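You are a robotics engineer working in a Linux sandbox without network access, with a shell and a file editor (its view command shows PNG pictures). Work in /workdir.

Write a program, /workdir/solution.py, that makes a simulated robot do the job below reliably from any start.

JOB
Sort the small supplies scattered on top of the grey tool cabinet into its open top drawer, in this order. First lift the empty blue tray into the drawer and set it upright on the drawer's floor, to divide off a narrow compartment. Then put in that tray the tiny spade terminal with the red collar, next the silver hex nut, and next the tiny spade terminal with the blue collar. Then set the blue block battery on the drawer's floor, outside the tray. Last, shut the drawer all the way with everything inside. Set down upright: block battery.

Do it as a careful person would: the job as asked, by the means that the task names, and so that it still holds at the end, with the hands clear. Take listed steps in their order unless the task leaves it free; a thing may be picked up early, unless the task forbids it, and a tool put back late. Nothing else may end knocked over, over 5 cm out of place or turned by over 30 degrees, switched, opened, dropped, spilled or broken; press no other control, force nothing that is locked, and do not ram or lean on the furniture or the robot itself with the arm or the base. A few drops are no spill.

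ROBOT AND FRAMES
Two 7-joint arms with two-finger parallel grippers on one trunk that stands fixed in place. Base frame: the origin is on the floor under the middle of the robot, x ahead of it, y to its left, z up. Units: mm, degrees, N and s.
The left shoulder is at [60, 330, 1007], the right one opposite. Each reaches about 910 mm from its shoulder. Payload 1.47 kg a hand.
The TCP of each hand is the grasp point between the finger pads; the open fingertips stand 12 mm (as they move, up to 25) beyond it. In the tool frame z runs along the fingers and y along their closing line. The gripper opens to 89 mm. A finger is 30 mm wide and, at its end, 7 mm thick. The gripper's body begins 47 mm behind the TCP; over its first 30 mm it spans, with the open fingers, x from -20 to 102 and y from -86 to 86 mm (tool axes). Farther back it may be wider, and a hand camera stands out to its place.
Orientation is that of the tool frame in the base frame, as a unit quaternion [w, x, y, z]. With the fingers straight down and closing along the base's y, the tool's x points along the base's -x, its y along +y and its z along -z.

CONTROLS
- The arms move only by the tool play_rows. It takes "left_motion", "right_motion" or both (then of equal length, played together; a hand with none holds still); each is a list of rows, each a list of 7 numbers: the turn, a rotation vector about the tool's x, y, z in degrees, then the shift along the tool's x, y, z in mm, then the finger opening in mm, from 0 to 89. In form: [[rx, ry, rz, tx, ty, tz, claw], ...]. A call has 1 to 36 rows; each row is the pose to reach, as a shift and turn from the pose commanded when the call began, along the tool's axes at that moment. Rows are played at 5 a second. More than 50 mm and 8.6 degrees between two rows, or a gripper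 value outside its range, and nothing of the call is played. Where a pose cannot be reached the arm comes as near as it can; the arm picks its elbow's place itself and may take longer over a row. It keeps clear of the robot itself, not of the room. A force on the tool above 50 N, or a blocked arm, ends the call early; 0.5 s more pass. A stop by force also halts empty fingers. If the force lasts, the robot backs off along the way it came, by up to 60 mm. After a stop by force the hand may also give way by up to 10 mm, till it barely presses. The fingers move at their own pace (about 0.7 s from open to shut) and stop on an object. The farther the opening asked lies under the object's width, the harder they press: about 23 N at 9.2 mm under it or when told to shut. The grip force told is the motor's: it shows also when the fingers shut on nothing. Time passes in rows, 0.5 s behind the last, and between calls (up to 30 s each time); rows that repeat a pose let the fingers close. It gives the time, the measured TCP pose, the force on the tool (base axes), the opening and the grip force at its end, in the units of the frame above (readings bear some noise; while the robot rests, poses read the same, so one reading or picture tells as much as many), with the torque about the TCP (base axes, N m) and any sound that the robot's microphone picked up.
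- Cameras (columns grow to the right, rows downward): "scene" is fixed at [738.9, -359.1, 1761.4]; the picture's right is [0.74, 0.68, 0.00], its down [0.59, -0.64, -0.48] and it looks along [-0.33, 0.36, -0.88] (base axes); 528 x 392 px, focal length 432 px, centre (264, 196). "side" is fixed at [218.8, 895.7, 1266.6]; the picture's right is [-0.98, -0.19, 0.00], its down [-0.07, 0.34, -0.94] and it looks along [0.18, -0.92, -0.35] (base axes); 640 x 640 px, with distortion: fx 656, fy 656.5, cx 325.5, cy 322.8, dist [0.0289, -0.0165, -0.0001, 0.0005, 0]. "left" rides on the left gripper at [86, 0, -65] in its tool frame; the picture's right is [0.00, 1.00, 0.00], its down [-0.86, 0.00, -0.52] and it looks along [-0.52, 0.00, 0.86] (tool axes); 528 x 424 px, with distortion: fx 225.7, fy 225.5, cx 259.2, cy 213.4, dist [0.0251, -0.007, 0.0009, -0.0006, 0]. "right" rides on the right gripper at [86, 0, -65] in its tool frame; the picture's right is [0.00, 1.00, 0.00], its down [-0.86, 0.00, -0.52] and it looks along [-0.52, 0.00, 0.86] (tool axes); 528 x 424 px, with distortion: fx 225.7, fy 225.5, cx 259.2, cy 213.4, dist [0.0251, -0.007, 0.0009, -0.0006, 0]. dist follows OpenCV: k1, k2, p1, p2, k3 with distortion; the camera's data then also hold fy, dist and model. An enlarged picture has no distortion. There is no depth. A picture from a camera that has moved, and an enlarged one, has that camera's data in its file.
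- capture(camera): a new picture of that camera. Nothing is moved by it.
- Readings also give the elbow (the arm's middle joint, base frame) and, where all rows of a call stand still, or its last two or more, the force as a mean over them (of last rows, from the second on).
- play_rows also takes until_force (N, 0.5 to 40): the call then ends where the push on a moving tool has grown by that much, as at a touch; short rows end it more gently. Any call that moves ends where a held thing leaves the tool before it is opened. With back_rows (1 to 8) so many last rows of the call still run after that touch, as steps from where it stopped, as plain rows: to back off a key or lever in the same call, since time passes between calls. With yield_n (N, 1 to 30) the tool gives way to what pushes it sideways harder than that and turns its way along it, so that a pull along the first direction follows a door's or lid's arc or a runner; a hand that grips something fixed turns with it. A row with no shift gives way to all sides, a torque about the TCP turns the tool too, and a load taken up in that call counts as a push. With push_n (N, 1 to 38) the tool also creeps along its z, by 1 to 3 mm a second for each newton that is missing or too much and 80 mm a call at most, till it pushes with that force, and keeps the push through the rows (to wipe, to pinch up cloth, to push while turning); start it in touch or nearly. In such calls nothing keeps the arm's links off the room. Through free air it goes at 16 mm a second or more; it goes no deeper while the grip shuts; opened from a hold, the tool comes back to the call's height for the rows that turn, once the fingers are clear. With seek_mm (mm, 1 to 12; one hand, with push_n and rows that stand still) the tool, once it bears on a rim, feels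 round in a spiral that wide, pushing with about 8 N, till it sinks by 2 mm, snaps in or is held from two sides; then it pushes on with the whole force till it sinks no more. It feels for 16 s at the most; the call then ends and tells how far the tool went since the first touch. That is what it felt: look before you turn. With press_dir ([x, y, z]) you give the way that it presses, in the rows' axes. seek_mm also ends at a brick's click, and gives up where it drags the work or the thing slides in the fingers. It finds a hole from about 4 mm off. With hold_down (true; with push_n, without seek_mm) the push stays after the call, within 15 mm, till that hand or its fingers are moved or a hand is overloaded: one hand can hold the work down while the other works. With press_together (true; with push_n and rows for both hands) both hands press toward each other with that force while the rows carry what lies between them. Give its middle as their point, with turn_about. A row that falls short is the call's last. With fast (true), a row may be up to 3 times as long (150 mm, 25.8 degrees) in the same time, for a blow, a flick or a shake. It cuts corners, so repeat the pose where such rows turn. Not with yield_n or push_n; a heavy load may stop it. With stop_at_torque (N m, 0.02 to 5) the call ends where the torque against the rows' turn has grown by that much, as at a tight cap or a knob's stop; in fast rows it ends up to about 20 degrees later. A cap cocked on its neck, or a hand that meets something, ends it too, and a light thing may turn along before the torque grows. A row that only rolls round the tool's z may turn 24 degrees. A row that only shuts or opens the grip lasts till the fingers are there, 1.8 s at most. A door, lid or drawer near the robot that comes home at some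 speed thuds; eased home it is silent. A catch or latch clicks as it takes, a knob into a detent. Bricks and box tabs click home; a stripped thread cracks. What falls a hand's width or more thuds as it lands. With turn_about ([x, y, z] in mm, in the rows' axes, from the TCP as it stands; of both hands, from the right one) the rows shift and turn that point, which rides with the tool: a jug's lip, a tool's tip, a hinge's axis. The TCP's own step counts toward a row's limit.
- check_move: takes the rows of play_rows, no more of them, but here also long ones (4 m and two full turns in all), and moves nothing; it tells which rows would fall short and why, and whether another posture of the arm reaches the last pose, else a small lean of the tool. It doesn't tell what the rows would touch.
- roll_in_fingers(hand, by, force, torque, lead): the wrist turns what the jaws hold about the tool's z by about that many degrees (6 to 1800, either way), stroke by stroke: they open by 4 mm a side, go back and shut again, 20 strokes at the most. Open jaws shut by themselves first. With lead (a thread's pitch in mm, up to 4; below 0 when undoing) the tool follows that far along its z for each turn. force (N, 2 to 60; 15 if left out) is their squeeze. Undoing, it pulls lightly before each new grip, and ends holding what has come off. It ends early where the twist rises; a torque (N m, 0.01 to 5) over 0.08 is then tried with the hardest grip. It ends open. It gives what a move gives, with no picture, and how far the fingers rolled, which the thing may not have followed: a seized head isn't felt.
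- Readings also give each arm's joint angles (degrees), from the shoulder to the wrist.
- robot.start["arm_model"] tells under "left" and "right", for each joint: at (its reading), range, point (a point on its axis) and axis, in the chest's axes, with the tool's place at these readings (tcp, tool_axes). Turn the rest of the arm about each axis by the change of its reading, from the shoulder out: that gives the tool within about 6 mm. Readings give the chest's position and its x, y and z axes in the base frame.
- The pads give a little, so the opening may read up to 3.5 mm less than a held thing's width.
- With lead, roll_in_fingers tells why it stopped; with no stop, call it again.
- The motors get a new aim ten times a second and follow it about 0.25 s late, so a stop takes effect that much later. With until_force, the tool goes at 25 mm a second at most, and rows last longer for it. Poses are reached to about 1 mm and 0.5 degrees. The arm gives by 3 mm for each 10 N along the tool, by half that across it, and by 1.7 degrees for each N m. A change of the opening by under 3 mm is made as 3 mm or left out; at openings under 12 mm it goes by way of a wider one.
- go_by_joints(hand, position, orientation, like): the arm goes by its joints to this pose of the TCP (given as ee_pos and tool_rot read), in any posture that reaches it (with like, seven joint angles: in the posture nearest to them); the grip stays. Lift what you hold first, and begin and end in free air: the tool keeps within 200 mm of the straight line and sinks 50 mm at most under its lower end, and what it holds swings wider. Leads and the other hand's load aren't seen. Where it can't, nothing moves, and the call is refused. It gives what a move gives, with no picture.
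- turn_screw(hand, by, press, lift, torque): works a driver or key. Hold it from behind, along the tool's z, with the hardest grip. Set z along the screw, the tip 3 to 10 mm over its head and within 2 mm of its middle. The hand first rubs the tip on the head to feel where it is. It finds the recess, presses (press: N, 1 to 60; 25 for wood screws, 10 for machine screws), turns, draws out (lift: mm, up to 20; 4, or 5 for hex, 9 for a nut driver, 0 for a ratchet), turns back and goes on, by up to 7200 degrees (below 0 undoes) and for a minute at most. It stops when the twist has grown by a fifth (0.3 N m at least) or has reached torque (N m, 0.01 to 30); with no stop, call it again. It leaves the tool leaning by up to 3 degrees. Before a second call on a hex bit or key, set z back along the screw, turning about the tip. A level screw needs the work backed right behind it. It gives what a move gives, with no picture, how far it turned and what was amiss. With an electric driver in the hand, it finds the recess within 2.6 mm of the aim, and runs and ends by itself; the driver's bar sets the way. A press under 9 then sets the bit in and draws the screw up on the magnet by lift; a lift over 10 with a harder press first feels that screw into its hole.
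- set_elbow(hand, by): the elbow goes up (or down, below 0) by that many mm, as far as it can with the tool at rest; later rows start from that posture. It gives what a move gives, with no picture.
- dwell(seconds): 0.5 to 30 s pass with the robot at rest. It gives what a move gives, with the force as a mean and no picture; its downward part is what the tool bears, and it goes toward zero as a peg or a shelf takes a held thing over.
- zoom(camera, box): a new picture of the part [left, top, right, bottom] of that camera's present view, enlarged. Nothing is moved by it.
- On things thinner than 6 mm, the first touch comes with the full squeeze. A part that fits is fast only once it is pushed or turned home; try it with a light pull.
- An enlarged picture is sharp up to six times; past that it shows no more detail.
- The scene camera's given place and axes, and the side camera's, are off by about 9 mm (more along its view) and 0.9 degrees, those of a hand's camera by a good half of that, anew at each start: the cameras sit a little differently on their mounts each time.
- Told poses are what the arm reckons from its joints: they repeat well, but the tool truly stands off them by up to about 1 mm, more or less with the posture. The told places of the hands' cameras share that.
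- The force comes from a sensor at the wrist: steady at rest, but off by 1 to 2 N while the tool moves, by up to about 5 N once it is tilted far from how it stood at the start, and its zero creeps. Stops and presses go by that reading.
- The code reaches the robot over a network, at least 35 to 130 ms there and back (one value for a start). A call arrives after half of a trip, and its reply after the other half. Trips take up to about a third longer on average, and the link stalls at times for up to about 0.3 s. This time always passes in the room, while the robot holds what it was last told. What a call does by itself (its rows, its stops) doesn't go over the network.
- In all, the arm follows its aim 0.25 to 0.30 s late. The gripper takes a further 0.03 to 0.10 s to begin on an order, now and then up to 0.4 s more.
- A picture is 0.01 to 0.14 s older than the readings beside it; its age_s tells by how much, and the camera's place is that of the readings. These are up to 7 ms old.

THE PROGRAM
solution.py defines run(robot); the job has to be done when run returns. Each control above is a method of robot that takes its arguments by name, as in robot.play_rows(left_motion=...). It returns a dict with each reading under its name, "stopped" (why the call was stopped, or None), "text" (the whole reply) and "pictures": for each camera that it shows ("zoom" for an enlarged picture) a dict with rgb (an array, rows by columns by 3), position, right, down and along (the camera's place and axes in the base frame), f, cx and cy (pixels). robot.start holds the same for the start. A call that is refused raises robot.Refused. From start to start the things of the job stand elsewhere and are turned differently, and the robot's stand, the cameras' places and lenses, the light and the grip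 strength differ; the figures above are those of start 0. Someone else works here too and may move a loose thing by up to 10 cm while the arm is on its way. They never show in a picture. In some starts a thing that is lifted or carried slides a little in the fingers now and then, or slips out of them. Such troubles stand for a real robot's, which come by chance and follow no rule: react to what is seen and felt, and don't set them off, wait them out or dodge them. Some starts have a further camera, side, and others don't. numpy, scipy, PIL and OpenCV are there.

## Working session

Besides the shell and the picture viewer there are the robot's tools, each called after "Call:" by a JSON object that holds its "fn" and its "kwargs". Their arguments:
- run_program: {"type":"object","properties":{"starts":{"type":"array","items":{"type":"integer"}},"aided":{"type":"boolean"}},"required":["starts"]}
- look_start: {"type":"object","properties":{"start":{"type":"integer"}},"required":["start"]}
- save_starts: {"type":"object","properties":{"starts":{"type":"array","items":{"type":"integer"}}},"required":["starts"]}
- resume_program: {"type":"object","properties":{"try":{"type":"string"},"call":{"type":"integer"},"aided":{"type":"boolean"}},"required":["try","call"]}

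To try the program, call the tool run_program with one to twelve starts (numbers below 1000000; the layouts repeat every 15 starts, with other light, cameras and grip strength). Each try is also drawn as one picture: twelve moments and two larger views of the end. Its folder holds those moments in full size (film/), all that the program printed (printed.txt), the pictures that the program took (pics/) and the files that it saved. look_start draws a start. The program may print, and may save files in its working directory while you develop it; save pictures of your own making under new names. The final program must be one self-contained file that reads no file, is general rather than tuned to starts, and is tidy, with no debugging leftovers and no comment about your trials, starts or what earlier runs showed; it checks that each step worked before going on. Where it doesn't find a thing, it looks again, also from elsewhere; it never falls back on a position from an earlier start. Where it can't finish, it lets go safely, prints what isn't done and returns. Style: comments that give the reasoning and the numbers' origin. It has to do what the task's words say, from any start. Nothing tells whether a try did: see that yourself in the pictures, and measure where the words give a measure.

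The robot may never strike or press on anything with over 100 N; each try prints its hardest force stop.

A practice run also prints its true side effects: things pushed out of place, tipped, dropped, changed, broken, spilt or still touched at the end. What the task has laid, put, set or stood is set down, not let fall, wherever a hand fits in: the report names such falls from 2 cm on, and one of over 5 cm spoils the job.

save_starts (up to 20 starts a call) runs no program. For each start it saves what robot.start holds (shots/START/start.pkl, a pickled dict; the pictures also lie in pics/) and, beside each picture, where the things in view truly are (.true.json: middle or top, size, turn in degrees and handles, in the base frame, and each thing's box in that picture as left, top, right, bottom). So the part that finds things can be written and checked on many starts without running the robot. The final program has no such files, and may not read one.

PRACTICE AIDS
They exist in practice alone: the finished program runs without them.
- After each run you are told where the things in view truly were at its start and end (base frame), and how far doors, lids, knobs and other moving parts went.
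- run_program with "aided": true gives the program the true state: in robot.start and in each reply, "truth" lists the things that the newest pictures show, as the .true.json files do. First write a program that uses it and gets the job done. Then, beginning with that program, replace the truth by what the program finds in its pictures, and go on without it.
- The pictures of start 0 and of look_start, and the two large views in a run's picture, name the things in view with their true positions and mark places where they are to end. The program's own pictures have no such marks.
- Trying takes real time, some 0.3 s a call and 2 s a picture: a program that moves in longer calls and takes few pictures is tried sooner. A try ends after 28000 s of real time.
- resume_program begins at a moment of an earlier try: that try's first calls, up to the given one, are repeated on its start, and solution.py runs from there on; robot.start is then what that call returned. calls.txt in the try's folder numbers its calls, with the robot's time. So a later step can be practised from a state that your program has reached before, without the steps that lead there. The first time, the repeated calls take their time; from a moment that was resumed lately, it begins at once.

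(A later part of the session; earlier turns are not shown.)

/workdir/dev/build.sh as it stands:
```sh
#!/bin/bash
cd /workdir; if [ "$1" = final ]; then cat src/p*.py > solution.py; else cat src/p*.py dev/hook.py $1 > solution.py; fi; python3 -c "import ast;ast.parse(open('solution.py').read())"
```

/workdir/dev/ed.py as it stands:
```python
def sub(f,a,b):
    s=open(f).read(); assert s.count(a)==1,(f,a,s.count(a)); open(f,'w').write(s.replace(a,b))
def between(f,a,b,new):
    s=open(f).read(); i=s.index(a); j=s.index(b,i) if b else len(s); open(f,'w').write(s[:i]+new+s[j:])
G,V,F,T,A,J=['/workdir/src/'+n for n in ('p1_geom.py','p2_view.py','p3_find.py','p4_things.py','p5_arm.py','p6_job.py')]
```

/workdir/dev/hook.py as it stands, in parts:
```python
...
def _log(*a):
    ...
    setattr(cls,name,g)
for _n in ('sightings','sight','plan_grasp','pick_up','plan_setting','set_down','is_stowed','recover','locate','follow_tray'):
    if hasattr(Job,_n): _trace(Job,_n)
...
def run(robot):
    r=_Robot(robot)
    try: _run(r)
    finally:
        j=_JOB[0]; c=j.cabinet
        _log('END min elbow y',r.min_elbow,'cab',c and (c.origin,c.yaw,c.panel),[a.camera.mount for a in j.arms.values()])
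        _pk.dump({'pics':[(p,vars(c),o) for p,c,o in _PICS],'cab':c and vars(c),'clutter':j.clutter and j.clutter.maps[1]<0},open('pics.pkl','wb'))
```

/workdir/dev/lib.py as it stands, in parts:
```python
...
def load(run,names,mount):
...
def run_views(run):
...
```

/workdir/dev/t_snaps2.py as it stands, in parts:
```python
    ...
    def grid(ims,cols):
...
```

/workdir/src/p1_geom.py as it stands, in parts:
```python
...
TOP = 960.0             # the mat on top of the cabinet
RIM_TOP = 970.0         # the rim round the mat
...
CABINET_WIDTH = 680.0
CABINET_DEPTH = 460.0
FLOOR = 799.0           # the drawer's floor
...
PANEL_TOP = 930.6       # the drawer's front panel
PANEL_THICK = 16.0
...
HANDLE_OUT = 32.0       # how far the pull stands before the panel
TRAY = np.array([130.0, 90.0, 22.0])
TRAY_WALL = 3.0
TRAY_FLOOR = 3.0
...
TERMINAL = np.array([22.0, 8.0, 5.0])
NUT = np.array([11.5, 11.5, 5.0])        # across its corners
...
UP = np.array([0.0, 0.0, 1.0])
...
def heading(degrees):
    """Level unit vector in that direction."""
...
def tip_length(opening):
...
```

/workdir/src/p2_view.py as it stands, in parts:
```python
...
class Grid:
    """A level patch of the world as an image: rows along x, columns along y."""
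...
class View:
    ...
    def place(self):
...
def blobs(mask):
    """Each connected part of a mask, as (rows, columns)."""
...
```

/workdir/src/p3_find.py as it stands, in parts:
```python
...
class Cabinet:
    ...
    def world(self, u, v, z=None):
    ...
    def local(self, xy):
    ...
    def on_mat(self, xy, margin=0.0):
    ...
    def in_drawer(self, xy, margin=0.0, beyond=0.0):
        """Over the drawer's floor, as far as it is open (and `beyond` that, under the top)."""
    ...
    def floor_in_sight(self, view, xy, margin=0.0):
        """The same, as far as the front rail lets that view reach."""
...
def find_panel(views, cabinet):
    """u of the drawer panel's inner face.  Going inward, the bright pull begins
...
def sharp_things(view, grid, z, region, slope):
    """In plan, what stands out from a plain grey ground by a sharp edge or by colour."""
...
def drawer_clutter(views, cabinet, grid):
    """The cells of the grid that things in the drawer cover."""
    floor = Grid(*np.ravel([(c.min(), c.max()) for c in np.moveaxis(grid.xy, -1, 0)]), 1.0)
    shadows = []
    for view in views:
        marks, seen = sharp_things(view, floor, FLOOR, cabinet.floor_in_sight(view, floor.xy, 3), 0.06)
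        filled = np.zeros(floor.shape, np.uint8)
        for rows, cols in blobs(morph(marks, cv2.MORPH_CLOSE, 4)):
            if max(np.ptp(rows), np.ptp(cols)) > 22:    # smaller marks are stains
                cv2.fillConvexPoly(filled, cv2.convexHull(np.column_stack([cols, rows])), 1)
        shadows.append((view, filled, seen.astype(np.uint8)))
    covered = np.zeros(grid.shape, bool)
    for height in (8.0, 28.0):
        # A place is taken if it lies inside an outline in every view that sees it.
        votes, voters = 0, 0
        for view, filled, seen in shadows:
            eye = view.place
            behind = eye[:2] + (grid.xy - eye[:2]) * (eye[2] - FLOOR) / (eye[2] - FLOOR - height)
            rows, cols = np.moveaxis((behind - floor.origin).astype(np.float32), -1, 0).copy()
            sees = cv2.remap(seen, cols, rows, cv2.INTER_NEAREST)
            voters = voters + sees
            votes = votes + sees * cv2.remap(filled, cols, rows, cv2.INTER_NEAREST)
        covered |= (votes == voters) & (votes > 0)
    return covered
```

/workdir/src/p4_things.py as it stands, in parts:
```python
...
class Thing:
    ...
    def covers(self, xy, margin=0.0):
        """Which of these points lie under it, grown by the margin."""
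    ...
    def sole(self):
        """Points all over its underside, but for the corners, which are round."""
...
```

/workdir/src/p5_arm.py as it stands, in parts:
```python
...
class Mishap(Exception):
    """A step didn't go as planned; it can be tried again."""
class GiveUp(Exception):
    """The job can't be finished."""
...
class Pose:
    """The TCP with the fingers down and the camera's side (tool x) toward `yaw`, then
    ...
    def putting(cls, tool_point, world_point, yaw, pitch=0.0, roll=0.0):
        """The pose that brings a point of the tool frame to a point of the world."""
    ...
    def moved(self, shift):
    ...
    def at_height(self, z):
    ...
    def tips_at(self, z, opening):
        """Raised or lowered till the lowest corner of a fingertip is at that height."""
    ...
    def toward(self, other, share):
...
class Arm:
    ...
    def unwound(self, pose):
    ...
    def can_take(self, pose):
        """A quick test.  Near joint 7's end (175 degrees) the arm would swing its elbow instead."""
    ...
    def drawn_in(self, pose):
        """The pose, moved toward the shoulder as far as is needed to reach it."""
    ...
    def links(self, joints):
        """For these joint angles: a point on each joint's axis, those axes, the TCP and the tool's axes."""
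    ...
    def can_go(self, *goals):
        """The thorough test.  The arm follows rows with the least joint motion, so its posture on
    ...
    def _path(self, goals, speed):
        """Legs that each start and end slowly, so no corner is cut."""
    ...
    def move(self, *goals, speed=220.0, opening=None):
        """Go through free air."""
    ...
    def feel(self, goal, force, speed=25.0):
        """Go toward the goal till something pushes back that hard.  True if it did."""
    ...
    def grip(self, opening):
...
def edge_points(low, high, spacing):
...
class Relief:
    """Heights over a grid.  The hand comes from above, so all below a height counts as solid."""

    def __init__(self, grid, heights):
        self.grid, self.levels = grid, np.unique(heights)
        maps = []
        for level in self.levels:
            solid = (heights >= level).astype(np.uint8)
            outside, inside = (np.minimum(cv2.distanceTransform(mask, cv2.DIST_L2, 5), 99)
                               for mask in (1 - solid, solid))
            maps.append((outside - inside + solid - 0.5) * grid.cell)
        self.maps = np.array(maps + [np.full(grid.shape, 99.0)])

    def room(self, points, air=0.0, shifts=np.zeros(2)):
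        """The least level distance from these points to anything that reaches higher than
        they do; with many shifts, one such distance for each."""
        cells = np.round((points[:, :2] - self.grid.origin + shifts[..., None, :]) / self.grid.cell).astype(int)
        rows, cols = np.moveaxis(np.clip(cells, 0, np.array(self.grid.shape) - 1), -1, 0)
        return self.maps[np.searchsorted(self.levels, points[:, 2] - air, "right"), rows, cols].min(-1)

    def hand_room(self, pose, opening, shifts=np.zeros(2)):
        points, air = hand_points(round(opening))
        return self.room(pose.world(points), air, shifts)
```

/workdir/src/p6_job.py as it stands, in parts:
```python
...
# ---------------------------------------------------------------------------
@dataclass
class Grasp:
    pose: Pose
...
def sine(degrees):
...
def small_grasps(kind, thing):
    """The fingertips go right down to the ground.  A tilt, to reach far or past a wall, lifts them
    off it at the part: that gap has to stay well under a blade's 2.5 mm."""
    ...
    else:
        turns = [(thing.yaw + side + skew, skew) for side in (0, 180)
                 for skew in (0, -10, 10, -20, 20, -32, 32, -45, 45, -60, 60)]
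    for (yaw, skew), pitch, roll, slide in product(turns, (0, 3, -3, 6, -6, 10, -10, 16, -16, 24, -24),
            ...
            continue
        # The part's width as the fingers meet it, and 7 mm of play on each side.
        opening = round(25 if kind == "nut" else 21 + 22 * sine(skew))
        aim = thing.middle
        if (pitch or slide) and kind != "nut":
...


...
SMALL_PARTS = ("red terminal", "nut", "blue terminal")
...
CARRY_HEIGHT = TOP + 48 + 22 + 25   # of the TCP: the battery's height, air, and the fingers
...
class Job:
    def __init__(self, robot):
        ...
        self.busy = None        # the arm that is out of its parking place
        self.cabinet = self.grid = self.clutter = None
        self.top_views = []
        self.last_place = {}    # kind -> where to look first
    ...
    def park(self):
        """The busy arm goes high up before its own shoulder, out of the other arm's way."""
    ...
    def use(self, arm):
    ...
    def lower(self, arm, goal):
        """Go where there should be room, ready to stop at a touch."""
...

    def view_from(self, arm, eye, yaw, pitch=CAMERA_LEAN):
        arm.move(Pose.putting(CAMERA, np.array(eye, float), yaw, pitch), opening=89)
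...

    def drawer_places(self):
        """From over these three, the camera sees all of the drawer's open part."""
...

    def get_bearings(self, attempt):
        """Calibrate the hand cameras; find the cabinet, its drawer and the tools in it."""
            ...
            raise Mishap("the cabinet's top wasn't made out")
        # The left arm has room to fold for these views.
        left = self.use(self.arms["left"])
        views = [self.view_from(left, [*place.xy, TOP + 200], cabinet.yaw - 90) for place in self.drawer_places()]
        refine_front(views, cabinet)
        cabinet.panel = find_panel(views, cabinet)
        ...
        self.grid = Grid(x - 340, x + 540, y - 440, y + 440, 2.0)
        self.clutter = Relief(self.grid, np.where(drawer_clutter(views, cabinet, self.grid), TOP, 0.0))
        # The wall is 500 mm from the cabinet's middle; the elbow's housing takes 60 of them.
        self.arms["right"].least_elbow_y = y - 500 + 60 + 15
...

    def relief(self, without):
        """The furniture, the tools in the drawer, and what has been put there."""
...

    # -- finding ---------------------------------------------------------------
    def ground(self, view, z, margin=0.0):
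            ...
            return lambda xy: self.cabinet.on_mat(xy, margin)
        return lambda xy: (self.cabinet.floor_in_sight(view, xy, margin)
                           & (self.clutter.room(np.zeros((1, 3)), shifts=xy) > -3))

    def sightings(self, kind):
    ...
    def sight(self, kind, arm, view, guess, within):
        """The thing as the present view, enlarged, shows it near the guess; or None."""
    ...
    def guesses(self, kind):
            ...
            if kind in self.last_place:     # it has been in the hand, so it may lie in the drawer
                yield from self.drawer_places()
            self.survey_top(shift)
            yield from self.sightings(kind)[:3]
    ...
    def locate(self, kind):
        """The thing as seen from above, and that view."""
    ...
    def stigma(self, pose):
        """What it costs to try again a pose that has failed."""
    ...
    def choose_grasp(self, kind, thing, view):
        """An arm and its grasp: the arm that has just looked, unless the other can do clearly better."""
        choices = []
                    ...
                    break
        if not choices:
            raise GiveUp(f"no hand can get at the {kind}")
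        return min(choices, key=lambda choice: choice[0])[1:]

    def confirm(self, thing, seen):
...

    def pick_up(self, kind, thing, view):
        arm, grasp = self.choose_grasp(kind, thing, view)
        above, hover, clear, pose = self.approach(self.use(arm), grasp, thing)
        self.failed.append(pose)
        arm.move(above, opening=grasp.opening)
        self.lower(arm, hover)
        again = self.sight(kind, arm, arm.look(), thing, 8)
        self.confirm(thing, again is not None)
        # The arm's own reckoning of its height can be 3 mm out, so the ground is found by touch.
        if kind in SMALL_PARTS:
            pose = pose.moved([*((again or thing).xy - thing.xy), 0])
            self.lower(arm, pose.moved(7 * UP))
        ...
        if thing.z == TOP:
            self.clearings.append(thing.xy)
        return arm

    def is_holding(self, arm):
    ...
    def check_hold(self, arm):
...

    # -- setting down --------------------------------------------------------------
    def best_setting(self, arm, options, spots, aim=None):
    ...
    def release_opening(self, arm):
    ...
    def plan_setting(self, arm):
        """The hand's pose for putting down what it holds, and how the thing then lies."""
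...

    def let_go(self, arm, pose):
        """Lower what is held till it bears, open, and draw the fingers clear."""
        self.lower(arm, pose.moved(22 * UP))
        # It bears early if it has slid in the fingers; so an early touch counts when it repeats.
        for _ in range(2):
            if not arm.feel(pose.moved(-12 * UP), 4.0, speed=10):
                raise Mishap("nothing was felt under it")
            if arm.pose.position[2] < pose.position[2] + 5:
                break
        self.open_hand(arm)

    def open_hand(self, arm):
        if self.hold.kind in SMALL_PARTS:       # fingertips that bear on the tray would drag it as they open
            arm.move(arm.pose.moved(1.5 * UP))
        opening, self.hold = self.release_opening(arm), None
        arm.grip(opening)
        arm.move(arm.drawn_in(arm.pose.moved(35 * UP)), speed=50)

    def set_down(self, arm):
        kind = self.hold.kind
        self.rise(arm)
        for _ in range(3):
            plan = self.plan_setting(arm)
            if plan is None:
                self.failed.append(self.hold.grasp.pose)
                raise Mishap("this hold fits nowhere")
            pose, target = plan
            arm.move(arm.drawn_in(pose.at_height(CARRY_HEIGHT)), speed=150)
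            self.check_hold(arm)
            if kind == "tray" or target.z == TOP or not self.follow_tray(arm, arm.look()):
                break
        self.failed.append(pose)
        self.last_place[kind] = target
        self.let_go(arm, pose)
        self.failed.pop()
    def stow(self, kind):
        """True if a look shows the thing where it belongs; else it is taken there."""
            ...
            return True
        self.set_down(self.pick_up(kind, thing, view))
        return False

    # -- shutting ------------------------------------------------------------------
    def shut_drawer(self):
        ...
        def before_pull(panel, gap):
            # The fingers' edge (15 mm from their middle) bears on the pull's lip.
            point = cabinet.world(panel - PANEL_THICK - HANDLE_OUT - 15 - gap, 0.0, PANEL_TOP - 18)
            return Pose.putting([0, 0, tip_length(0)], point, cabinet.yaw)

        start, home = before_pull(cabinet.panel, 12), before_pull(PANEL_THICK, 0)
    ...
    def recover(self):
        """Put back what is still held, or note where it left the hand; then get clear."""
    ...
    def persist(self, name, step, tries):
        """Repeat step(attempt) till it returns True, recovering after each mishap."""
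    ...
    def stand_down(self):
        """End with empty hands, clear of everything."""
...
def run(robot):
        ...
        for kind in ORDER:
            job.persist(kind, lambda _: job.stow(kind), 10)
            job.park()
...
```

```bash
cd /workdir && cp -r src old/src_019 && python3 - <<'E'
exec(open('/workdir/dev/ed.py').read())
# tools: heights
sub(F,'''    """The cells of the grid that things in the drawer cover."""
    floor = Grid(*np.ravel([(c.min(), c.max()) for c in np.moveaxis(grid.xy, -1, 0)]), 1.0)
    shadows = []
    for view in views:
        marks, seen = sharp_things(view, floor, FLOOR, cabinet.floor_in_sight(view, floor.xy, 3), 0.06)
''','''    """The heights of the tools in the drawer, over the grid; 0 where there is none."""
    floor = Grid(*np.ravel([(c.min(), c.max()) for c in np.moveaxis(grid.xy, -1, 0)]), 1.0)
    lit = cabinet.in_drawer(floor.xy, 3, 20)    # farther in, the top's shadow has an edge of its own
    shadows = []
    for view in views:
        marks, seen = sharp_things(view, floor, FLOOR, lit & cabinet.floor_in_sight(view, floor.xy, 3), 0.06)
''')
sub(F,'''        covered |= (votes == voters) & (votes > 0)
    return covered
''','''        covered |= (votes == voters) & (votes > 0)
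    heights, inward = np.zeros(grid.shape), cv2.distanceTransform(covered.astype(np.uint8), cv2.DIST_L2, 5)
    for rows, cols in blobs(covered):   # a tool is about as tall as it is thick, and 70 mm at most
        heights[rows, cols] = FLOOR + min(round(2 * grid.cell * inward[rows, cols].max()), 70)
    return heights
''')
sub(A,'''    """Heights over a grid.  The hand comes from above, so all below a height counts as solid."""

    def __init__(self, grid, heights):
        self.grid, self.levels = grid, np.unique(heights)
        maps = []
        for level in self.levels:
            solid = (heights >= level).astype(np.uint8)
''','''    """Heights over a grid.  The hand comes from above, so all below a height counts as solid;
    unless there are other heights for what goes in sideways, beneath the cabinet's front rail."""

    def __init__(self, grid, heights, beneath=None):
        beneath = heights if beneath is None else beneath
        ceiling = PANEL_TOP - 8     # 4 mm of air under the rail, on top of those that hand_room takes off
        self.grid, self.levels = grid, np.unique([*np.unique(heights), *np.unique(beneath), ceiling])
        maps = []
        for level in self.levels:
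            solid = ((beneath if level <= ceiling else heights) >= level).astype(np.uint8)
''')
sub(J,"for skew in (0, -10, 10, -20, 20, -32, 32, -45, 45, -60, 60)]","for skew in (0, -10, 10, -20, 20, -32, 32, -45, 45, -60, 60, -75, 75, 90)]")
sub(J,'''        opening = round(25 if kind == "nut" else 21 + 22 * sine(skew))
''','''        opening = round(25 if kind == "nut" else 14 + 22 * sine(skew) + 7 * sine(90 - skew))
''')
sub(J,'''@dataclass
class Hold:''','''def rakes(thing):
    """Ways to shift a thing that can't be grasped where it lies: the closed fingers' lowest edge
    comes down right behind it, or else on it, and draws it along.  Gives (pose, direction, cost)."""
    tip = tip_length(0)
    ends = edge_points((-15, -7, tip - 9), (15, 7, tip), 1)
    leans = [(0, 0), *(lean * np.array(way) for lean in (10, 18, 26, 34) for way in ((1, 0), (-1, 0), (0, 1), (0, -1)))]
    for yaw, (pitch, roll) in product(range(0, 360, 15), leans):
        pose = Pose(np.zeros(3), yaw, pitch, roll).tips_at(thing.z + 1, 0)
        points = pose.world(ends)
        edge = points[points[:, 2] < thing.z + 1.1].mean(0)
        pushing = points[points[:, 2] < thing.z + 4] - edge
        pose = pose.moved([*(thing.xy - edge[:2]), 0])
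        for side in (0, 90, 180, 270):
            way, width = heading(yaw + side), np.ptp(pushing @ heading(yaw + side + 90))
            behind = (pushing @ way).max() + np.abs(heading(yaw + side - thing.yaw)[:2]) @ thing.size[:2] / 2 + 2
            yield pose.moved(-behind * way), way, 0.2 * abs(pitch + roll) + 0.3 * (30 - width)
            if thing.size[2] < 10:      # pressing on a taller thing would tip it
                yield pose.moved(-2 * way), way, 0.2 * abs(pitch + roll) + 12


@dataclass
class Hold:''')
sub(J,'''        self.cabinet = self.grid = self.clutter = None
''','''        self.cabinet = self.grid = None
        self.tools = None       # their heights over the grid
''')
sub(J,'''        self.clutter = Relief(self.grid, np.where(drawer_clutter(views, cabinet, self.grid), TOP, 0.0))
''','''        self.tools = drawer_clutter(views, cabinet, self.grid)
''')
between(J,'    def drawer_places(self):','    def get_bearings','')
sub(J,'''        # The left arm has room to fold for these views.
        left = self.use(self.arms["left"])
        views = [self.view_from(left, [*place.xy, TOP + 200], cabinet.yaw - 90) for place in self.drawer_places()]
''','''        # Three views take in all of the drawer's open part.  The left arm has room to fold for them.
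        left = self.use(self.arms["left"])
        views = [self.view_from(left, cabinet.world(-90.0, v, TOP + 200), cabinet.yaw - 90) for v in (170, 0, -170)]
''')
between(J,'    def relief(self, without):','    # -- finding ---','''    def relief(self, without, under_top=False):
        """The furniture, the tools in the drawer, and what has been put there."""
        cabinet, xy = self.cabinet, self.grid.xy
        floor = np.maximum(self.tools, FLOOR)
        for kind, thing in self.placed.items():
            if kind != without and not (without == "tray" and kind in SMALL_PARTS):
                floor[thing.covers(xy, 0.5)] = thing.z + thing.size[2]
                if kind == "tray":
                    floor[thing.covers(xy, -TRAY_WALL - 0.5)] = FLOOR + TRAY_FLOOR
        u, v = cabinet.local(xy)
        heights = np.zeros(self.grid.shape)
        wide = np.abs(v) < CABINET_WIDTH / 2
        heights[wide & (u > cabinet.panel - PANEL_THICK - HANDLE_OUT) & (u <= 0)] = PANEL_TOP
        heights[wide & (u > 0) & (u < CABINET_DEPTH)] = RIM_TOP
        heights[cabinet.on_mat(xy)] = TOP
        # Tools more than 100 mm under the top were never in sight.
        beneath = np.where(cabinet.in_drawer(xy, beyond=cabinet.panel + 280), floor, heights)
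        return Relief(self.grid, np.where(cabinet.in_drawer(xy), floor, heights), beneath if under_top else None)

''')
sub(J,'''        return lambda xy: (self.cabinet.floor_in_sight(view, xy, margin)
                           & (self.clutter.room(np.zeros((1, 3)), shifts=xy) > -3))
''','''        tools = Relief(self.grid, np.minimum(self.tools, FLOOR))
        return lambda xy: self.cabinet.floor_in_sight(view, xy, margin) & (tools.room(np.zeros((1, 3)), shifts=xy) > -3)
''')
sub(J,'''                yield from self.drawer_places()
''','''                # Each look searches 120 mm round its place, so these cover the floor to well under the top.
                places = [self.cabinet.world(u, v) for u in (self.cabinet.panel + 75, 5.0) for v in (-210, -70, 70, 210)]
                places.sort(key=lambda xy: np.linalg.norm(xy - self.last_place[kind].xy))
                yield from (Thing(xy, FLOOR, 0.0, NUT) for xy in places)
''')
sub(J,'''        """An arm and its grasp: the arm that has just looked, unless the other can do clearly better."""''',
'''        """An arm and its grasp, if any: the arm that has just looked, unless the other can do clearly better."""''')
sub(J,'''        if not choices:
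            raise GiveUp(f"no hand can get at the {kind}")
        return min(choices, key=lambda choice: choice[0])[1:]
''','''        return min(choices, key=lambda choice: choice[0], default=(0, None, None))[1:]
''')
sub(J,'''    def pick_up(self, kind, thing, view):
        arm, grasp = self.choose_grasp(kind, thing, view)
''','''    def pick_up(self, kind, thing, arm, grasp):
''')
sub(J,'''            self.clearings.append(thing.xy)
        return arm
''','''            self.clearings.append(thing.xy)
''')
sub(J,'''    # -- setting down ---''','''    # -- getting at what has fallen into the drawer ----------------------------------
    def draw_out(self):
        """Open the drawer wider, by pushing on its front from inside.  False if there is no room for that."""
        cabinet, inward = self.cabinet, heading(self.cabinet.yaw)
        # The arms' columns are 100 mm thick, and the pull keeps 15 mm from them.
        column = max(cabinet.local(arm.shoulder)[0] for arm in self.arms.values()) + 50
        travel = cabinet.panel - PANEL_THICK - HANDLE_OUT - 15 - column
        if travel < 15:
            return False
        arm, start = self.use(self.arms["left"]), self.fingers_at(cabinet.panel + 15 + 12)
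        arm.move(start.at_height(CARRY_HEIGHT), opening=6)
        self.lower(arm, start)
        arm.feel(start.moved(-(12 + travel) * inward), 15.0)
        arm.move(arm.pose.moved(12 * inward), speed=50)
        self.rise(arm)
        panel = find_panel([self.view_from(arm, cabinet.world(-110.0, 0.0, TOP + 200), cabinet.yaw - 90)], cabinet)
        if panel is None or not 5 < cabinet.panel - panel < travel + 10:
            raise GiveUp("the drawer didn't come out as far as it was pushed")
        # Everything in it has come along.
        shift, cabinet.panel = (panel - cabinet.panel) * inward[:2], panel
        self.tools = np.roll(self.tools, np.round(shift / self.grid.cell).astype(int), (0, 1))
        for things in (self.placed, self.last_place):
            things.update({kind: replace(thing, xy=thing.xy + shift) for kind, thing in things.items() if thing.z < TOP})
        return True

    def plan_rake(self, kind, thing):
        """The arm, start pose and stroke that bring the thing to where an upright hand has more room; or None."""
        from_above, sideways = self.relief(kind), self.relief(kind, under_top=True)
        lengths, over = np.arange(0.0, 125.0, 4), (thing.size[2] + 4) * UP
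        upright = [Pose(np.array([*thing.xy, 0]), yaw).tips_at(thing.z + 0.3, 36) for yaw in range(0, 360, 30)]

        @lru_cache(maxsize=None)
        def gains(way):
            """How much room is won by each length of stroke; none from where the thing would run into something."""
            shifts = np.outer(lengths, way)
            room = np.minimum(np.max([from_above.hand_room(pose, 36, shifts) for pose in upright], axis=0), 10)
            free = sideways.room(thing.sole(), shifts=shifts)
            return (room - room[0]) * np.logical_and.accumulate(free > min(free[0], 0) - 1)

        ranked = []
        for pose, way, cost in rakes(thing):
            gain, shifts = gains(tuple(way[:2].round(6))), np.outer(lengths, way[:2])
            if gain.max() < 4 or sideways.hand_room(pose, 0) < 1:
                continue
            # The hand comes down at the stroke's end and goes in over the thing.
            room = np.minimum.accumulate(np.minimum(*(sideways.hand_room(pose.moved(rise), 0, shifts)
                                                      for rise in (0 * UP, over))))
            room = np.minimum(room, from_above.hand_room(pose, 0, shifts))
            merits = np.where((room >= 1) & (gain >= 4), gain + np.minimum(room, 5) - 0.04 * lengths, -np.inf)
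            if np.isfinite(merits.max()):
                ranked.append((merits.max() - cost - self.stigma(pose), pose, lengths[merits.argmax()] * way))
        ranked.sort(key=lambda item: -item[0])
        for (_, pose, stroke), arm in product(ranked[:150], self.arms.values()):
            start = arm.unwound(pose)
            end = start.moved(stroke)
            if arm.can_take(start) and arm.can_go(arm.drawn_in(end.at_height(CARRY_HEIGHT)), end, start):
                return arm, start, stroke
        return None

    def rake(self, kind, thing):
        """Draw the thing to a better place.  False if no stroke would help."""
        plan = self.plan_rake(kind, thing)
        if plan is None:
            return False
        arm, start, stroke = plan
        over = start.moved((thing.size[2] + 4) * UP)
        self.failed.append(start)
        self.use(arm).move(arm.drawn_in(over.moved(stroke).at_height(CARRY_HEIGHT)), opening=0)
        self.lower(arm, over.moved(stroke))
        self.lower(arm, over)
        if not arm.feel(start.moved(-7 * UP), 2.5, speed=8):
            raise Mishap("the fingertips didn't meet the ground")
        touch = arm.pose
        # 0.4 mm of the arm's give are about 1.5 N: enough to draw a part by friction, too little to move the drawer.
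        arm.move(touch.moved(-0.4 * UP))
        arm.feel(touch.moved(stroke - 0.4 * UP), 5.0, speed=20)
        self.last_place[kind] = replace(thing, xy=thing.xy + (arm.pose.position - touch.position)[:2])
        # A tool may have stopped the stroke early; the way up is free only at its end.
        self.lower(arm, replace(over, position=np.array([*arm.pose.position[:2], over.position[2]])))
        self.lower(arm, over.moved(stroke))
        return True

    def make_room(self, kind, thing):
        """True if something was done to make the thing easier to grasp."""
        # An upright hand reaches the floor up to 60 mm from the top's edge, and the tray takes up the front.
        at_the_back = self.cabinet.local(thing.xy)[0] > -80
        return (at_the_back and self.draw_out()) or (kind != "tray" and self.rake(kind, thing))

    # -- setting down ---''')
between(J,'    def let_go(self, arm, pose):','    def set_down(self, arm):','''    def let_go(self, arm, pose):
        """Lower what is held till it bears, open, and draw the fingers clear."""
        self.lower(arm, pose.moved(22 * UP))
        if self.hold.kind in SMALL_PARTS:
            # These can't bear the push that the wrist needs to feel them: a blade twists and wedges in
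            # the fingertips.  So they are freed just over the ground, by what the arm's reckoning may be out.
            arm.feel(pose.moved(3.5 * UP), 2.5, speed=15)
        else:
            # It bears early if it has slid in the fingers; so an early touch counts when it repeats.
            for _ in range(2):
                if not arm.feel(pose.moved(-12 * UP), 4.0, speed=10):
                    raise Mishap("nothing was felt under it")
                if arm.pose.position[2] < pose.position[2] + 5:
                    break
        self.open_hand(arm)

    def open_hand(self, arm):
        opening, self.hold = self.release_opening(arm), None
        arm.grip(opening)
        arm.move(arm.drawn_in(arm.pose.moved(35 * UP)), speed=50)

    def way_in(self, arm, goal):
        """The legs to a pose over the drawer.  A small part that falls among the tools can't be
        got back, so it is taken over the top's edge where the floor below is clearest."""
        if self.hold.kind in SMALL_PARTS and self.hold.thing.z == TOP:
            cabinet, across = self.cabinet, np.arange(-200.0, 200.0, 5)
            below = self.relief("tray", under_top=True).room(UP[None] * (FLOOR + 1), shifts=cabinet.world(-10.0, across))
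            v = across[np.argmax(np.minimum(below, 70) - 0.1 * np.abs(across - cabinet.local(goal.position)[1]))]
            crossing = replace(arm.pose.toward(goal, 0.5), position=cabinet.world(40.0, v, CARRY_HEIGHT))
            if arm.can_go(crossing, goal):
                return crossing, goal
        return (goal,)

''')
sub(J,'''        for _ in range(3):
            plan = self.plan_setting(arm)''','''        for attempt in range(3):
            plan = self.plan_setting(arm)''')
sub(J,'''            arm.move(arm.drawn_in(pose.at_height(CARRY_HEIGHT)), speed=150)
            self.check_hold(arm)
            if kind ==''','''            above = arm.drawn_in(pose.at_height(CARRY_HEIGHT))
            arm.move(*([above] if attempt else self.way_in(arm, above)), speed=150)
            self.check_hold(arm)
            if kind ==''')
sub(J,'''        self.set_down(self.pick_up(kind, thing, view))
        return False
''','''        arm, grasp = self.choose_grasp(kind, thing, view)
        # A grasp that is cramped, or much tilted or askew, is the last resort.
        if thing.z < TOP and (grasp is None or grasp.cost > AWKWARD[thing.toppled]) and self.make_room(kind, thing):
            return False
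        if grasp is None:
            raise GiveUp(f"no hand can get at the {kind}")
        self.pick_up(kind, thing, arm, grasp)
        self.set_down(arm)
        return False
''')
sub(J,'''AWKWARD[thing.toppled]''','''(60 if thing.toppled else 16)''')
sub(J,'''    def view_from(self''','''    def fingers_at(self, u):
        """The closed fingers, 18 mm down beside the drawer's front, with their narrow edge toward it."""
        return Pose.putting([0, 0, tip_length(0)], self.cabinet.world(u, 0.0, PANEL_TOP - 18), self.cabinet.yaw)

    def view_from(self''')
sub(J,'''            point = cabinet.world(panel - PANEL_THICK - HANDLE_OUT - 15 - gap, 0.0, PANEL_TOP - 18)
            return Pose.putting([0, 0, tip_length(0)], point, cabinet.yaw)
''','''            return self.fingers_at(panel - PANEL_THICK - HANDLE_OUT - 15 - gap)
''')
sub(J,'job.persist(kind, lambda _: job.stow(kind), 10)','job.persist(kind, lambda _: job.stow(kind), 14)')
sub('/workdir/dev/hook.py',"'clutter':j.clutter and j.clutter.maps[1]<0","'clutter':j.tools")
sub('/workdir/dev/hook.py',"'locate','follow_tray')","'locate','follow_tray','draw_out','plan_rake','rake','way_in')")
E
cat > dev/fake.py <<'E'
exec(open('/workdir/dev/lib.py').read())
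class Fake:
    class Refused(Exception): pass
    def __init__(s): s.start=pickle.load(open('/workdir/shots/0/start.pkl','rb'))
def make_job(run='023_start50',pull=0):
    V,cab,_=run_views('/workdir/runs/'+run); job=Job(Fake()); job.cabinet=cab
    x,y=cab.origin; job.grid=Grid(x-340,x+540,y-440,y+440,2.0); job.tools=drawer_clutter(V[6:9],cab,job.grid)
    job.arms['right'].least_elbow_y=y-425
    job.placed['tray']=Thing(np.array([286.-pull,y-11]),FLOOR,90,TRAY); cab.panel-=pull; job.tools=np.roll(job.tools,-pull//2,0)
    for n,p,q in (('left',[424.1,395.4,1295.5],None),('right',[427.6,-290.8,1297.3],None)):
        arm=job.arms[n]; outward=6.0 if n=='right' else 10.0
        goto(arm,Pose(arm.shoulder+370*heading(outward)+290*UP,outward))
    return job,V
def goto(arm,*goals):
    joints=arm.joints
    for pose in arm._path(goals,220.):
        for _ in range(3):
            points,axes,tcp,tool=arm.links(joints)
            miss=[*(pose.position-tcp),*Rotation.from_matrix(pose.axes@tool.T).as_rotvec()]
            joints=joints+np.degrees(np.linalg.pinv(np.vstack([np.cross(axes,tcp-points).T,axes.T]))@miss)
    q=Rotation.from_matrix(pose.axes).as_quat(); r=arm.readings=dict(arm.readings)
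    r[arm.name+'_joint angles']=joints; r[arm.name+'_ee_pos']=pose.position; r[arm.name+'_tool_rot']=[q[3],*q[:3]]
    return joints,points[3]
def ps(p): return 'Pose(%.0f,%.0f,%.0f y%.0f p%.0f r%.0f)'%(*p.position,p.yaw,p.pitch,p.roll)
def sharp_things0(view,grid,*a): return np.zeros(grid.shape,bool),None
E
cat > dev/t_rake.py <<'E'
exec(open('/workdir/dev/fake.py').read())
np.set_printoptions(precision=0,suppress=True)
jobs={p:make_job(pull=p) for p in (0,54)}; sharp_things=sharp_things0
print(np.unique(jobs[0][0].tools)-FLOOR)
for (x,y,yaw),pull in [((444,11,-139),54),((436,20,30),54),((373,39,-148),54),((406,51,36),54),((407,280,139),54),((284,-53,78),0),((245,178,20),0),((308,-57,20),0),((345,84,0),54),((465,-40,0),54),((420,110,80),54),((238,-100,80),0)]:
    job,V=jobs[pull]; th=Thing(np.array([x-pull,y],float),FLOOR,yaw,TERMINAL); t=time.time()
    arm,g=job.choose_grasp('red terminal',th,V[7]); t1=time.time()
    r=job.plan_rake('red terminal',th)
    print((x,y,yaw),pull,g and (arm.name,ps(g.pose),round(g.cost)),'|',r and (r[0].name,ps(r[1]),r[2]),'%.1f %.1f'%(t1-t,time.time()-t1))
job,V=jobs[54]
for v in (0,):
    s=job.fingers_at(job.cabinet.panel-48-27); a=job.arms['left']; print(ps(s),a.can_go(s.at_height(CARRY_HEIGHT),s),goto(a,s.at_height(CARRY_HEIGHT),s))
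E
python3 dev/t_rake.py
```

```text
[-799.   14.   25.   43.   53.]
(444, 11, -139) 54 ('left', 'Pose(386,7,828 y-184 p-24 r0)', 41) | ('right', 'Pose(397,11,824 y90 p0 r-34)', array([-44.,   0.,   0.])) 1.0 0.8
(436, 20, 30) 54 ('left', 'Pose(387,23,828 y-182 p-24 r0)', 36) | ('right', 'Pose(392,20,825 y90 p0 r-26)', array([-48.,   0.,   0.])) 1.0 0.8
(373, 39, -148) 54 ('left', 'Pose(319,39,824 y-103 p0 r0)', 6) | None 0.3 0.5
(406, 51, 36) 54 ('right', 'Pose(350,49,826 y126 p0 r-6)', 28) | ('left', 'Pose(363,58,826 y-60 p0 r18)', array([-24., -14.,  -0.])) 0.9 0.7
(407, 280, 139) 54 ('right', 'Pose(343,287,824 y149 p0 r0)', 7) | ('right', 'Pose(357,287,826 y150 p0 r-18)', array([ -8., -14.,   0.])) 0.7 0.9
(284, -53, 78) 0 ('left', 'Pose(292,-38,826 y-112 p0 r-6)', 23) | ('left', 'Pose(276,-53,826 y90 p0 r18)', array([ 4., -0.,  0.])) 0.8 0.8
(245, 178, 20) 0 None | None 1.0 0.6
(308, -57, 20) 0 None | None 1.0 0.6
(345, 84, 0) 54 None | None 1.0 0.5
(465, -40, 0) 54 None | ('left', 'Pose(405,-40,824 y-90 p0 r34)', array([-36.,   0.,   0.])) 1.0 0.7
(420, 110, 80) 54 ('left', 'Pose(371,117,827 y-160 p-16 r0)', 34) | ('left', 'Pose(378,92,828 y-165 p-18 r0)', array([-29., 108.,   0.])) 1.1 0.8
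(238, -100, 80) 0 None | None 1.0 0.6
Pose(98,62,937 y0 p0 r0) True (array([ 50., -45.,  28., 155.,  21.,  68.,  63.]), array([ -71.,  448., 1246.]))
```

```bash
cd /workdir && python3 - <<'E'
exec(open('/workdir/dev/ed.py').read())
between(J,'def rakes(thing):','@dataclass\nclass Hold:','''def rakes(thing, relief):
    """Ways to shift a thing that can't be grasped where it lies: the closed fingers come down
    right behind it, or else on it, and draw it along.  Gives (pose, direction, cost)."""
    tip = tip_length(0)
    ends = edge_points((-15, -7, tip - 9), (15, 7, tip), 1)
    leans = [(0, 0), *(lean * np.array(way) for lean in (10, 18, 26, 34) for way in ((1, 0), (-1, 0), (0, 1), (0, -1)))]
    # Where on the fingers' end (30 x 14 mm) the thing's middle may come; pressing on a tall thing would tip it.
    spots = [(x, y, tip) for x, y in product((0, -7, 7, -13, 13), (0, -6, 6)) if thing.size[2] < 10]
    for yaw, (pitch, roll) in product(range(0, 360, 15), leans):
        pose = Pose(np.zeros(3), yaw, pitch, roll).tips_at(thing.z + 1, 0)
        points = pose.world(ends) - thing.z * UP
        edge = points[points[:, 2] < 1.1].mean(0)   # the lowest
        pushing = points[points[:, 2] < 4] - edge
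        pressing = [(spot, 12 + 0.3 * np.linalg.norm(spot - edge) + 2 * spot[2])
                    for spot in pose.world(np.reshape(spots, (-1, 3))) - thing.z * UP if spot[2] < 5.5]
        pressing = [(spot, cost) for spot, cost in pressing if relief.hand_room(pose, 0, thing.xy - spot[:2]) >= 1]
        for side in (0, 90, 180, 270):
            way, width = heading(yaw + side), np.ptp(pushing @ heading(yaw + side + 90))
            ahead = (pushing @ way).max() + np.abs(heading(yaw + side - thing.yaw)[:2]) @ thing.size[:2] / 2 + 2
            for spot, cost in [(edge + ahead * way, 0.3 * (30 - width)), *sorted(pressing, key=lambda item: item[1])[:2]]:
                yield pose.moved([*(thing.xy - spot[:2]), 0]), way, cost + 0.2 * abs(pitch + roll)


''')
sub(J,'in rakes(thing):','in rakes(thing, sideways):')
E
python3 dev/t_rake.py
```

```text
[-799.   14.   25.   43.   53.]
(444, 11, -139) 54 ('left', 'Pose(386,7,828 y-184 p-24 r0)', 41) | ('right', 'Pose(397,11,824 y90 p0 r-34)', array([-44.,   0.,   0.])) 1.1 1.4
(436, 20, 30) 54 ('left', 'Pose(387,23,828 y-182 p-24 r0)', 36) | ('right', 'Pose(392,20,825 y90 p0 r-26)', array([-48.,   0.,   0.])) 1.0 1.7
(373, 39, -148) 54 ('left', 'Pose(319,39,824 y-103 p0 r0)', 6) | None 0.3 0.9
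(406, 51, 36) 54 ('right', 'Pose(350,49,826 y126 p0 r-6)', 28) | ('left', 'Pose(363,58,826 y-60 p0 r18)', array([-24., -14.,  -0.])) 1.0 1.9
(407, 280, 139) 54 ('right', 'Pose(343,287,824 y149 p0 r0)', 7) | ('right', 'Pose(357,287,826 y150 p0 r-18)', array([ -8., -14.,   0.])) 0.7 1.9
(284, -53, 78) 0 ('left', 'Pose(292,-38,826 y-112 p0 r-6)', 23) | ('left', 'Pose(276,-53,826 y90 p0 r18)', array([ 4., -0.,  0.])) 0.9 1.8
(245, 178, 20) 0 None | None 1.0 1.0
(308, -57, 20) 0 None | ('left', 'Pose(304,-49,825 y75 p0 r0)', array([-12.,   3.,   0.])) 1.0 1.3
(345, 84, 0) 54 None | None 1.0 0.9
(465, -40, 0) 54 None | ('left', 'Pose(404,-49,824 y-75 p0 r34)', array([-50., -13.,  -0.])) 1.0 1.1
(420, 110, 80) 54 ('left', 'Pose(371,117,827 y-160 p-16 r0)', 34) | ('left', 'Pose(378,92,828 y-165 p-18 r0)', array([-29., 108.,   0.])) 1.1 1.2
(238, -100, 80) 0 None | None 1.0 0.9
Pose(98,62,937 y0 p0 r0) True (array([ 50., -45.,  28., 155.,  21.,  68.,  63.]), array([ -71.,  448., 1246.]))
```

```bash
cd /workdir && cat > dev/t_dbg.py <<'E'
exec(open('/workdir/dev/fake.py').read())
np.set_printoptions(precision=0,suppress=True)
for pull in (0,54):
  job,V=make_job(pull=pull); S=job.relief('nut',True); R=job.relief('nut')
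  for xy in ([245,178],[238,-100]):
    for lean in (10,18,26,34):
      out=[]
      for yaw,p,r in ((0,1,0),(0,-1,0),(180,1,0),(180,-1,0),(90,0,1),(90,0,-1)):
        pose=Pose(np.zeros(3),yaw,lean*p,lean*r).tips_at(FLOOR+1,0)
        if pose.axes[0,2]>0: continue
        pose=pose.moved([xy[0]-pull,xy[1],0]-pose.world(np.array([0,0,24.6]))*[1,1,0])
        out.append(((yaw,p,r),S.hand_room(pose,0,np.outer([0,6,12,20,30],[1,0]))))
      print(pull,xy,lean,*out)
E
python3 dev/t_dbg.py
```

```text
0 [245, 178] 10 ((0, -1, 0), array([-19., -13.,  -7.,   1.,   1.])) ((180, 1, 0), array([-23., -23., -23., -25., -23.])) ((90, 0, 1), array([-25., -23., -17.,  -9.,   1.]))
0 [245, 178] 18 ((0, -1, 0), array([-3.,  3.,  9., 17., 13.])) ((180, 1, 0), array([-25., -25., -25., -23., -25.])) ((90, 0, 1), array([-19., -13.,  -7.,   1.,   1.]))
0 [245, 178] 26 ((0, -1, 0), array([-5., -1.,  3., 11., 11.])) ((180, 1, 0), array([-25., -25., -25., -17.,  -7.])) ((90, 0, 1), array([ -7.,  -1.,   3.,  -3., -12.]))
0 [245, 178] 34 ((0, -1, 0), array([ -7.,  -7.,  -7.,  -5., -13.])) ((180, 1, 0), array([ -9.,  -3.,   1.,  -3., -13.])) ((90, 0, 1), array([ -1.,  -7., -13., -21., -31.]))
0 [238, -100] 10 ((0, -1, 0), array([-25., -23., -17.,  -9.,   1.])) ((180, 1, 0), array([-25., -25., -25., -25., -25.])) ((90, 0, 1), array([-25., -25., -25., -19.,  -9.]))
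0 [238, -100] 18 ((0, -1, 0), array([-11.,  -5.,   1.,   9.,   7.])) ((180, 1, 0), array([-25., -23., -23., -25., -25.])) ((90, 0, 1), array([-25., -21., -15.,  -7.,   3.]))
0 [238, -100] 26 ((0, -1, 0), array([-7., -1.,  5., 13.,  3.])) ((180, 1, 0), array([-25., -25., -23., -25., -15.])) ((90, 0, 1), array([-17., -11.,  -5.,   3.,  -1.]))
0 [238, -100] 34 ((0, -1, 0), array([-7., -1.,  5.,  3., -5.])) ((180, 1, 0), array([-19., -13.,  -7.,   1.,  -5.])) ((90, 0, 1), array([-11.,  -9., -10., -13., -23.]))
54 [245, 178] 10 ((0, -1, 0), array([-19., -13.,  -7.,   1.,  11.])) ((180, 1, 0), array([-23., -23., -23., -25., -23.])) ((90, 0, 1), array([-25., -23., -17.,  -9.,   1.]))
54 [245, 178] 18 ((0, -1, 0), array([-3.,  3.,  9., 17., 25.])) ((180, 1, 0), array([-25., -25., -25., -23., -25.])) ((90, 0, 1), array([-19., -13.,  -7.,   1.,   1.]))
54 [245, 178] 26 ((0, -1, 0), array([-5., -1.,  3., 11., 21.])) ((180, 1, 0), array([-25., -25., -25., -17.,  -7.])) ((90, 0, 1), array([ -7.,  -1.,   3.,  -3., -12.]))
54 [245, 178] 34 ((0, -1, 0), array([-7., -7., -7., -5.,  2.])) ((180, 1, 0), array([-9., -3.,  3.,  5.,  3.])) ((90, 0, 1), array([  3.,  -1.,  -5., -12., -16.]))
54 [238, -100] 10 ((0, -1, 0), array([-25., -23., -17.,  -9.,   1.])) ((180, 1, 0), array([-25., -25., -25., -25., -25.])) ((90, 0, 1), array([-25., -25., -25., -19.,  -9.]))
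54 [238, -100] 18 ((0, -1, 0), array([-11.,  -5.,   1.,   9.,   7.])) ((180, 1, 0), array([-25., -23., -23., -25., -25.])) ((90, 0, 1), array([-25., -21., -15.,  -7.,   3.]))
54 [238, -100] 26 ((0, -1, 0), array([-7., -1.,  5., 13.,  3.])) ((180, 1, 0), array([-25., -25., -23., -25., -15.])) ((90, 0, 1), array([-17., -11.,  -5.,   3.,   5.]))
54 [238, -100] 34 ((0, -1, 0), array([-7., -1.,  5.,  9.,  1.])) ((180, 1, 0), array([-19., -13.,  -7.,   1.,   1.])) ((90, 0, 1), array([-11.,  -9., -10., -11.,  -7.]))
```

```bash
cd /workdir && python3 - <<'E'
exec(open('/workdir/dev/ed.py').read())
sub(J,'''    # Where on the fingers' end (30 x 14 mm) the thing's middle may come; pressing on a tall thing would tip it.
''','''    # A terminal is pressed on its collar, which may come anywhere under the fingers' end (30 x 14 mm).
    # Pressing on a tall thing would tip it.
    top = thing.xy - (thing.size[0] - thing.size[1]) / 2.5 * heading(thing.yaw)[:2]
''')
between(J,'        pressing = [(spot, 12','@dataclass\nclass Hold:','''        pressing = [(top - spot[:2], 12 + 0.3 * np.linalg.norm(spot - edge) + 2 * spot[2])
                    for spot in pose.world(np.reshape(spots, (-1, 3))) - thing.z * UP if spot[2] < 5.5]
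        pressing = sorted((item for item in pressing if relief.hand_room(pose, 0, item[0]) >= 1), key=lambda item: item[1])
        for side in (0, 90, 180, 270):
            way, width = heading(yaw + side), np.ptp(pushing @ heading(yaw + side + 90))
            ahead = (pushing @ way).max() + np.abs(heading(yaw + side - thing.yaw)[:2]) @ thing.size[:2] / 2 + 2
            for xy, cost in [(thing.xy - (edge + ahead * way)[:2], 0.3 * (30 - width)), *pressing[:2]]:
                yield pose.moved([*xy, 0]), way, cost + 0.2 * abs(pitch + roll)


''')
E
cat > dev/x_edge.py <<'E'

# provoked drops of the small parts as they pass the top's edge (or later on the way down), again and again
_ARMED=[None]; _play0=Arm._play; _sd0=Job.set_down; _IN=[False]; _RNG=[None]
def _sd(s,arm):
    _IN[0]=True
    try: return _sd0(s,arm)
    finally: _IN[0]=False
Job.set_down=_sd
def _play(s,poses,**o):
    j=_JOB[0]
    if _IN[0] and _ARMED[0] and j.hold:
        ks=[k for k,p in enumerate(poses) if _ARMED[0](p.position)]
        if ks:
            _ARMED[0]=None; _play0(s,poses[:ks[0]+1],**o); _log('DROP',j.hold.kind,s.pose.position)
            s.opening=s.width+8; _play0(s,[s.pose]*3); s.opening=0.0; _play0(s,[s.pose]*3); return 'forced slip'
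    return _play0(s,poses,**o)
Arm._play=_play
def _push_back(job,panel0):
    cab=job.cabinet
    if panel0-cab.panel<5: return
    arm=job.use(job.arms['left']); start=job.fingers_at(cab.panel-48-27)
    arm.move(start.at_height(CARRY_HEIGHT),opening=6); job.lower(arm,start); arm.feel(job.fingers_at(panel0-48-15),25.0)
    arm.move(arm.pose.moved([-15,0,0]),speed=50); job.rise(arm)
    panel=find_panel([job.view_from(arm,cab.world(-110.0,0.0,TOP+200),cab.yaw-90)],cab)
    shift,cab.panel=np.array([panel-cab.panel,0]),panel; _log('PUSHED',panel)
    job.tools=np.roll(job.tools,int(round(shift[0]/2)),0)
    for things in (job.placed,job.last_place):
        things.update({k:replace(t,xy=t.xy+shift) for k,t in things.items() if t.z<TOP})
_print=print
def print(*a,**k): _log('MISHAP',*a)
def _run(robot):
    job=Job(robot); job.persist("first look",job.get_bearings,3); panel0=job.cabinet.panel
    job.persist('tray',lambda _: job.stow('tray'),14); job.park()
    rng=np.random.default_rng(int(abs(job.placed['tray'].xy.sum())*1000)+__SEED__); alive=list(SMALL_PARTS)
    for n in range(__N__):
        if not alive: break
        kind=alive[0]; alive=alive[1:]+[kind]; x=rng.uniform(385,420); z=rng.uniform(900,1000)
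        _ARMED[0]=(lambda p:p[0]<x) if rng.random()<__P__ else (lambda p:p[2]<z and p[0]<340)
        try:
            if kind in job.placed:
                try:
                    del job.placed[kind]; thing,view=job.locate(kind); arm,grasp=job.choose_grasp(kind,thing,view)
                    if grasp is None or grasp.cost>25: job.placed[kind]=thing; continue
                    job.pick_up(kind,thing,arm,grasp); job.rise(arm); arm.move(replace(arm.pose,position=job.cabinet.world(70.,0.,CARRY_HEIGHT)))
                    job.hold.thing=replace(thing,z=TOP); job.set_down(arm)
                except Mishap as e: print(e); job.recover()
            job.persist(kind,lambda _: job.stow(kind),14); _log('RESULT',kind,'ok')
        except GiveUp as e: _log('RESULT',kind,'FAILED',e); job.stand_down(); alive.remove(kind)
        _push_back(job,panel0); job.park()
E
cat > dev/edge.sh <<'E'
#!/bin/bash
cd /workdir; sed "s/__N__/$1/; s/__SEED__/$2/; s/__P__/$3/" dev/x_edge.py > dev/x.py; dev/build.sh dev/x.py
E
cat > dev/drops.py <<'E'
import sys,re
n=bad=0; only='-f' in sys.argv
for r in sys.argv[1:]:
    if r=='-f': continue
    out=[];pend=False
    for i,l in enumerate(open(r+'/log.txt')):
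        if l.startswith('DROP'):
            a=re.findall(r'-?\d+\.?\d*',l); out.append('%s:%d %s@%.0f,%.0f,%.0f'%(r[-2:],i,l.split()[1],*map(float,a[:3]))); pend=True; n+=1
        elif not pend:
            if 'FAILED' in l: out.append('%s:%d (no drop) %s'%(r[-2:],i,l[7:].strip()))
        elif '> locate' in l:
            m=re.search(r'Thing\((.*?),(.*?) z(\d+) yaw(\S+).*view(\d+)',l); out[-1]+=' >T' if m[3]=='802' else ' >%.0f,%.0f/%s'%(float(m[1]),float(m[2]),m[4])
        elif '> draw_out' in l and 'True' in l: out[-1]+=' PULL'
        elif '> plan_rake' in l:
            m=re.search(r' p(\S+) r(\S+)\) \[(.*?)\]',l); out[-1]+=' RAKE(p%s r%s %s)'%(m[1],m[2],','.join('%.0f'%float(x) for x in m[3].split()[:2])) if m else ' norake'
        elif '> pick_up' in l: out[-1]+=' pick'+re.search(r' c(\d+)',l)[1]
        elif l.startswith('MISHAP') and 'forced' not in l: out[-1]+=' [%s]'%l.split(':',1)[-1].strip()[:28]
        elif l.startswith('RESULT'):
            if 'FAILED' in l: out[-1]+=' '+l[l.index('FAILED'):].strip()[:26]; bad+=1
            pend=False
    for o in out:
        if not only or 'FAILED' in o or '[' in o: print(o)
print(n,'drops',bad,'failed')
E
chmod +x dev/edge.sh; dev/edge.sh 6 1 1.0
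```

```text
(no output)
```

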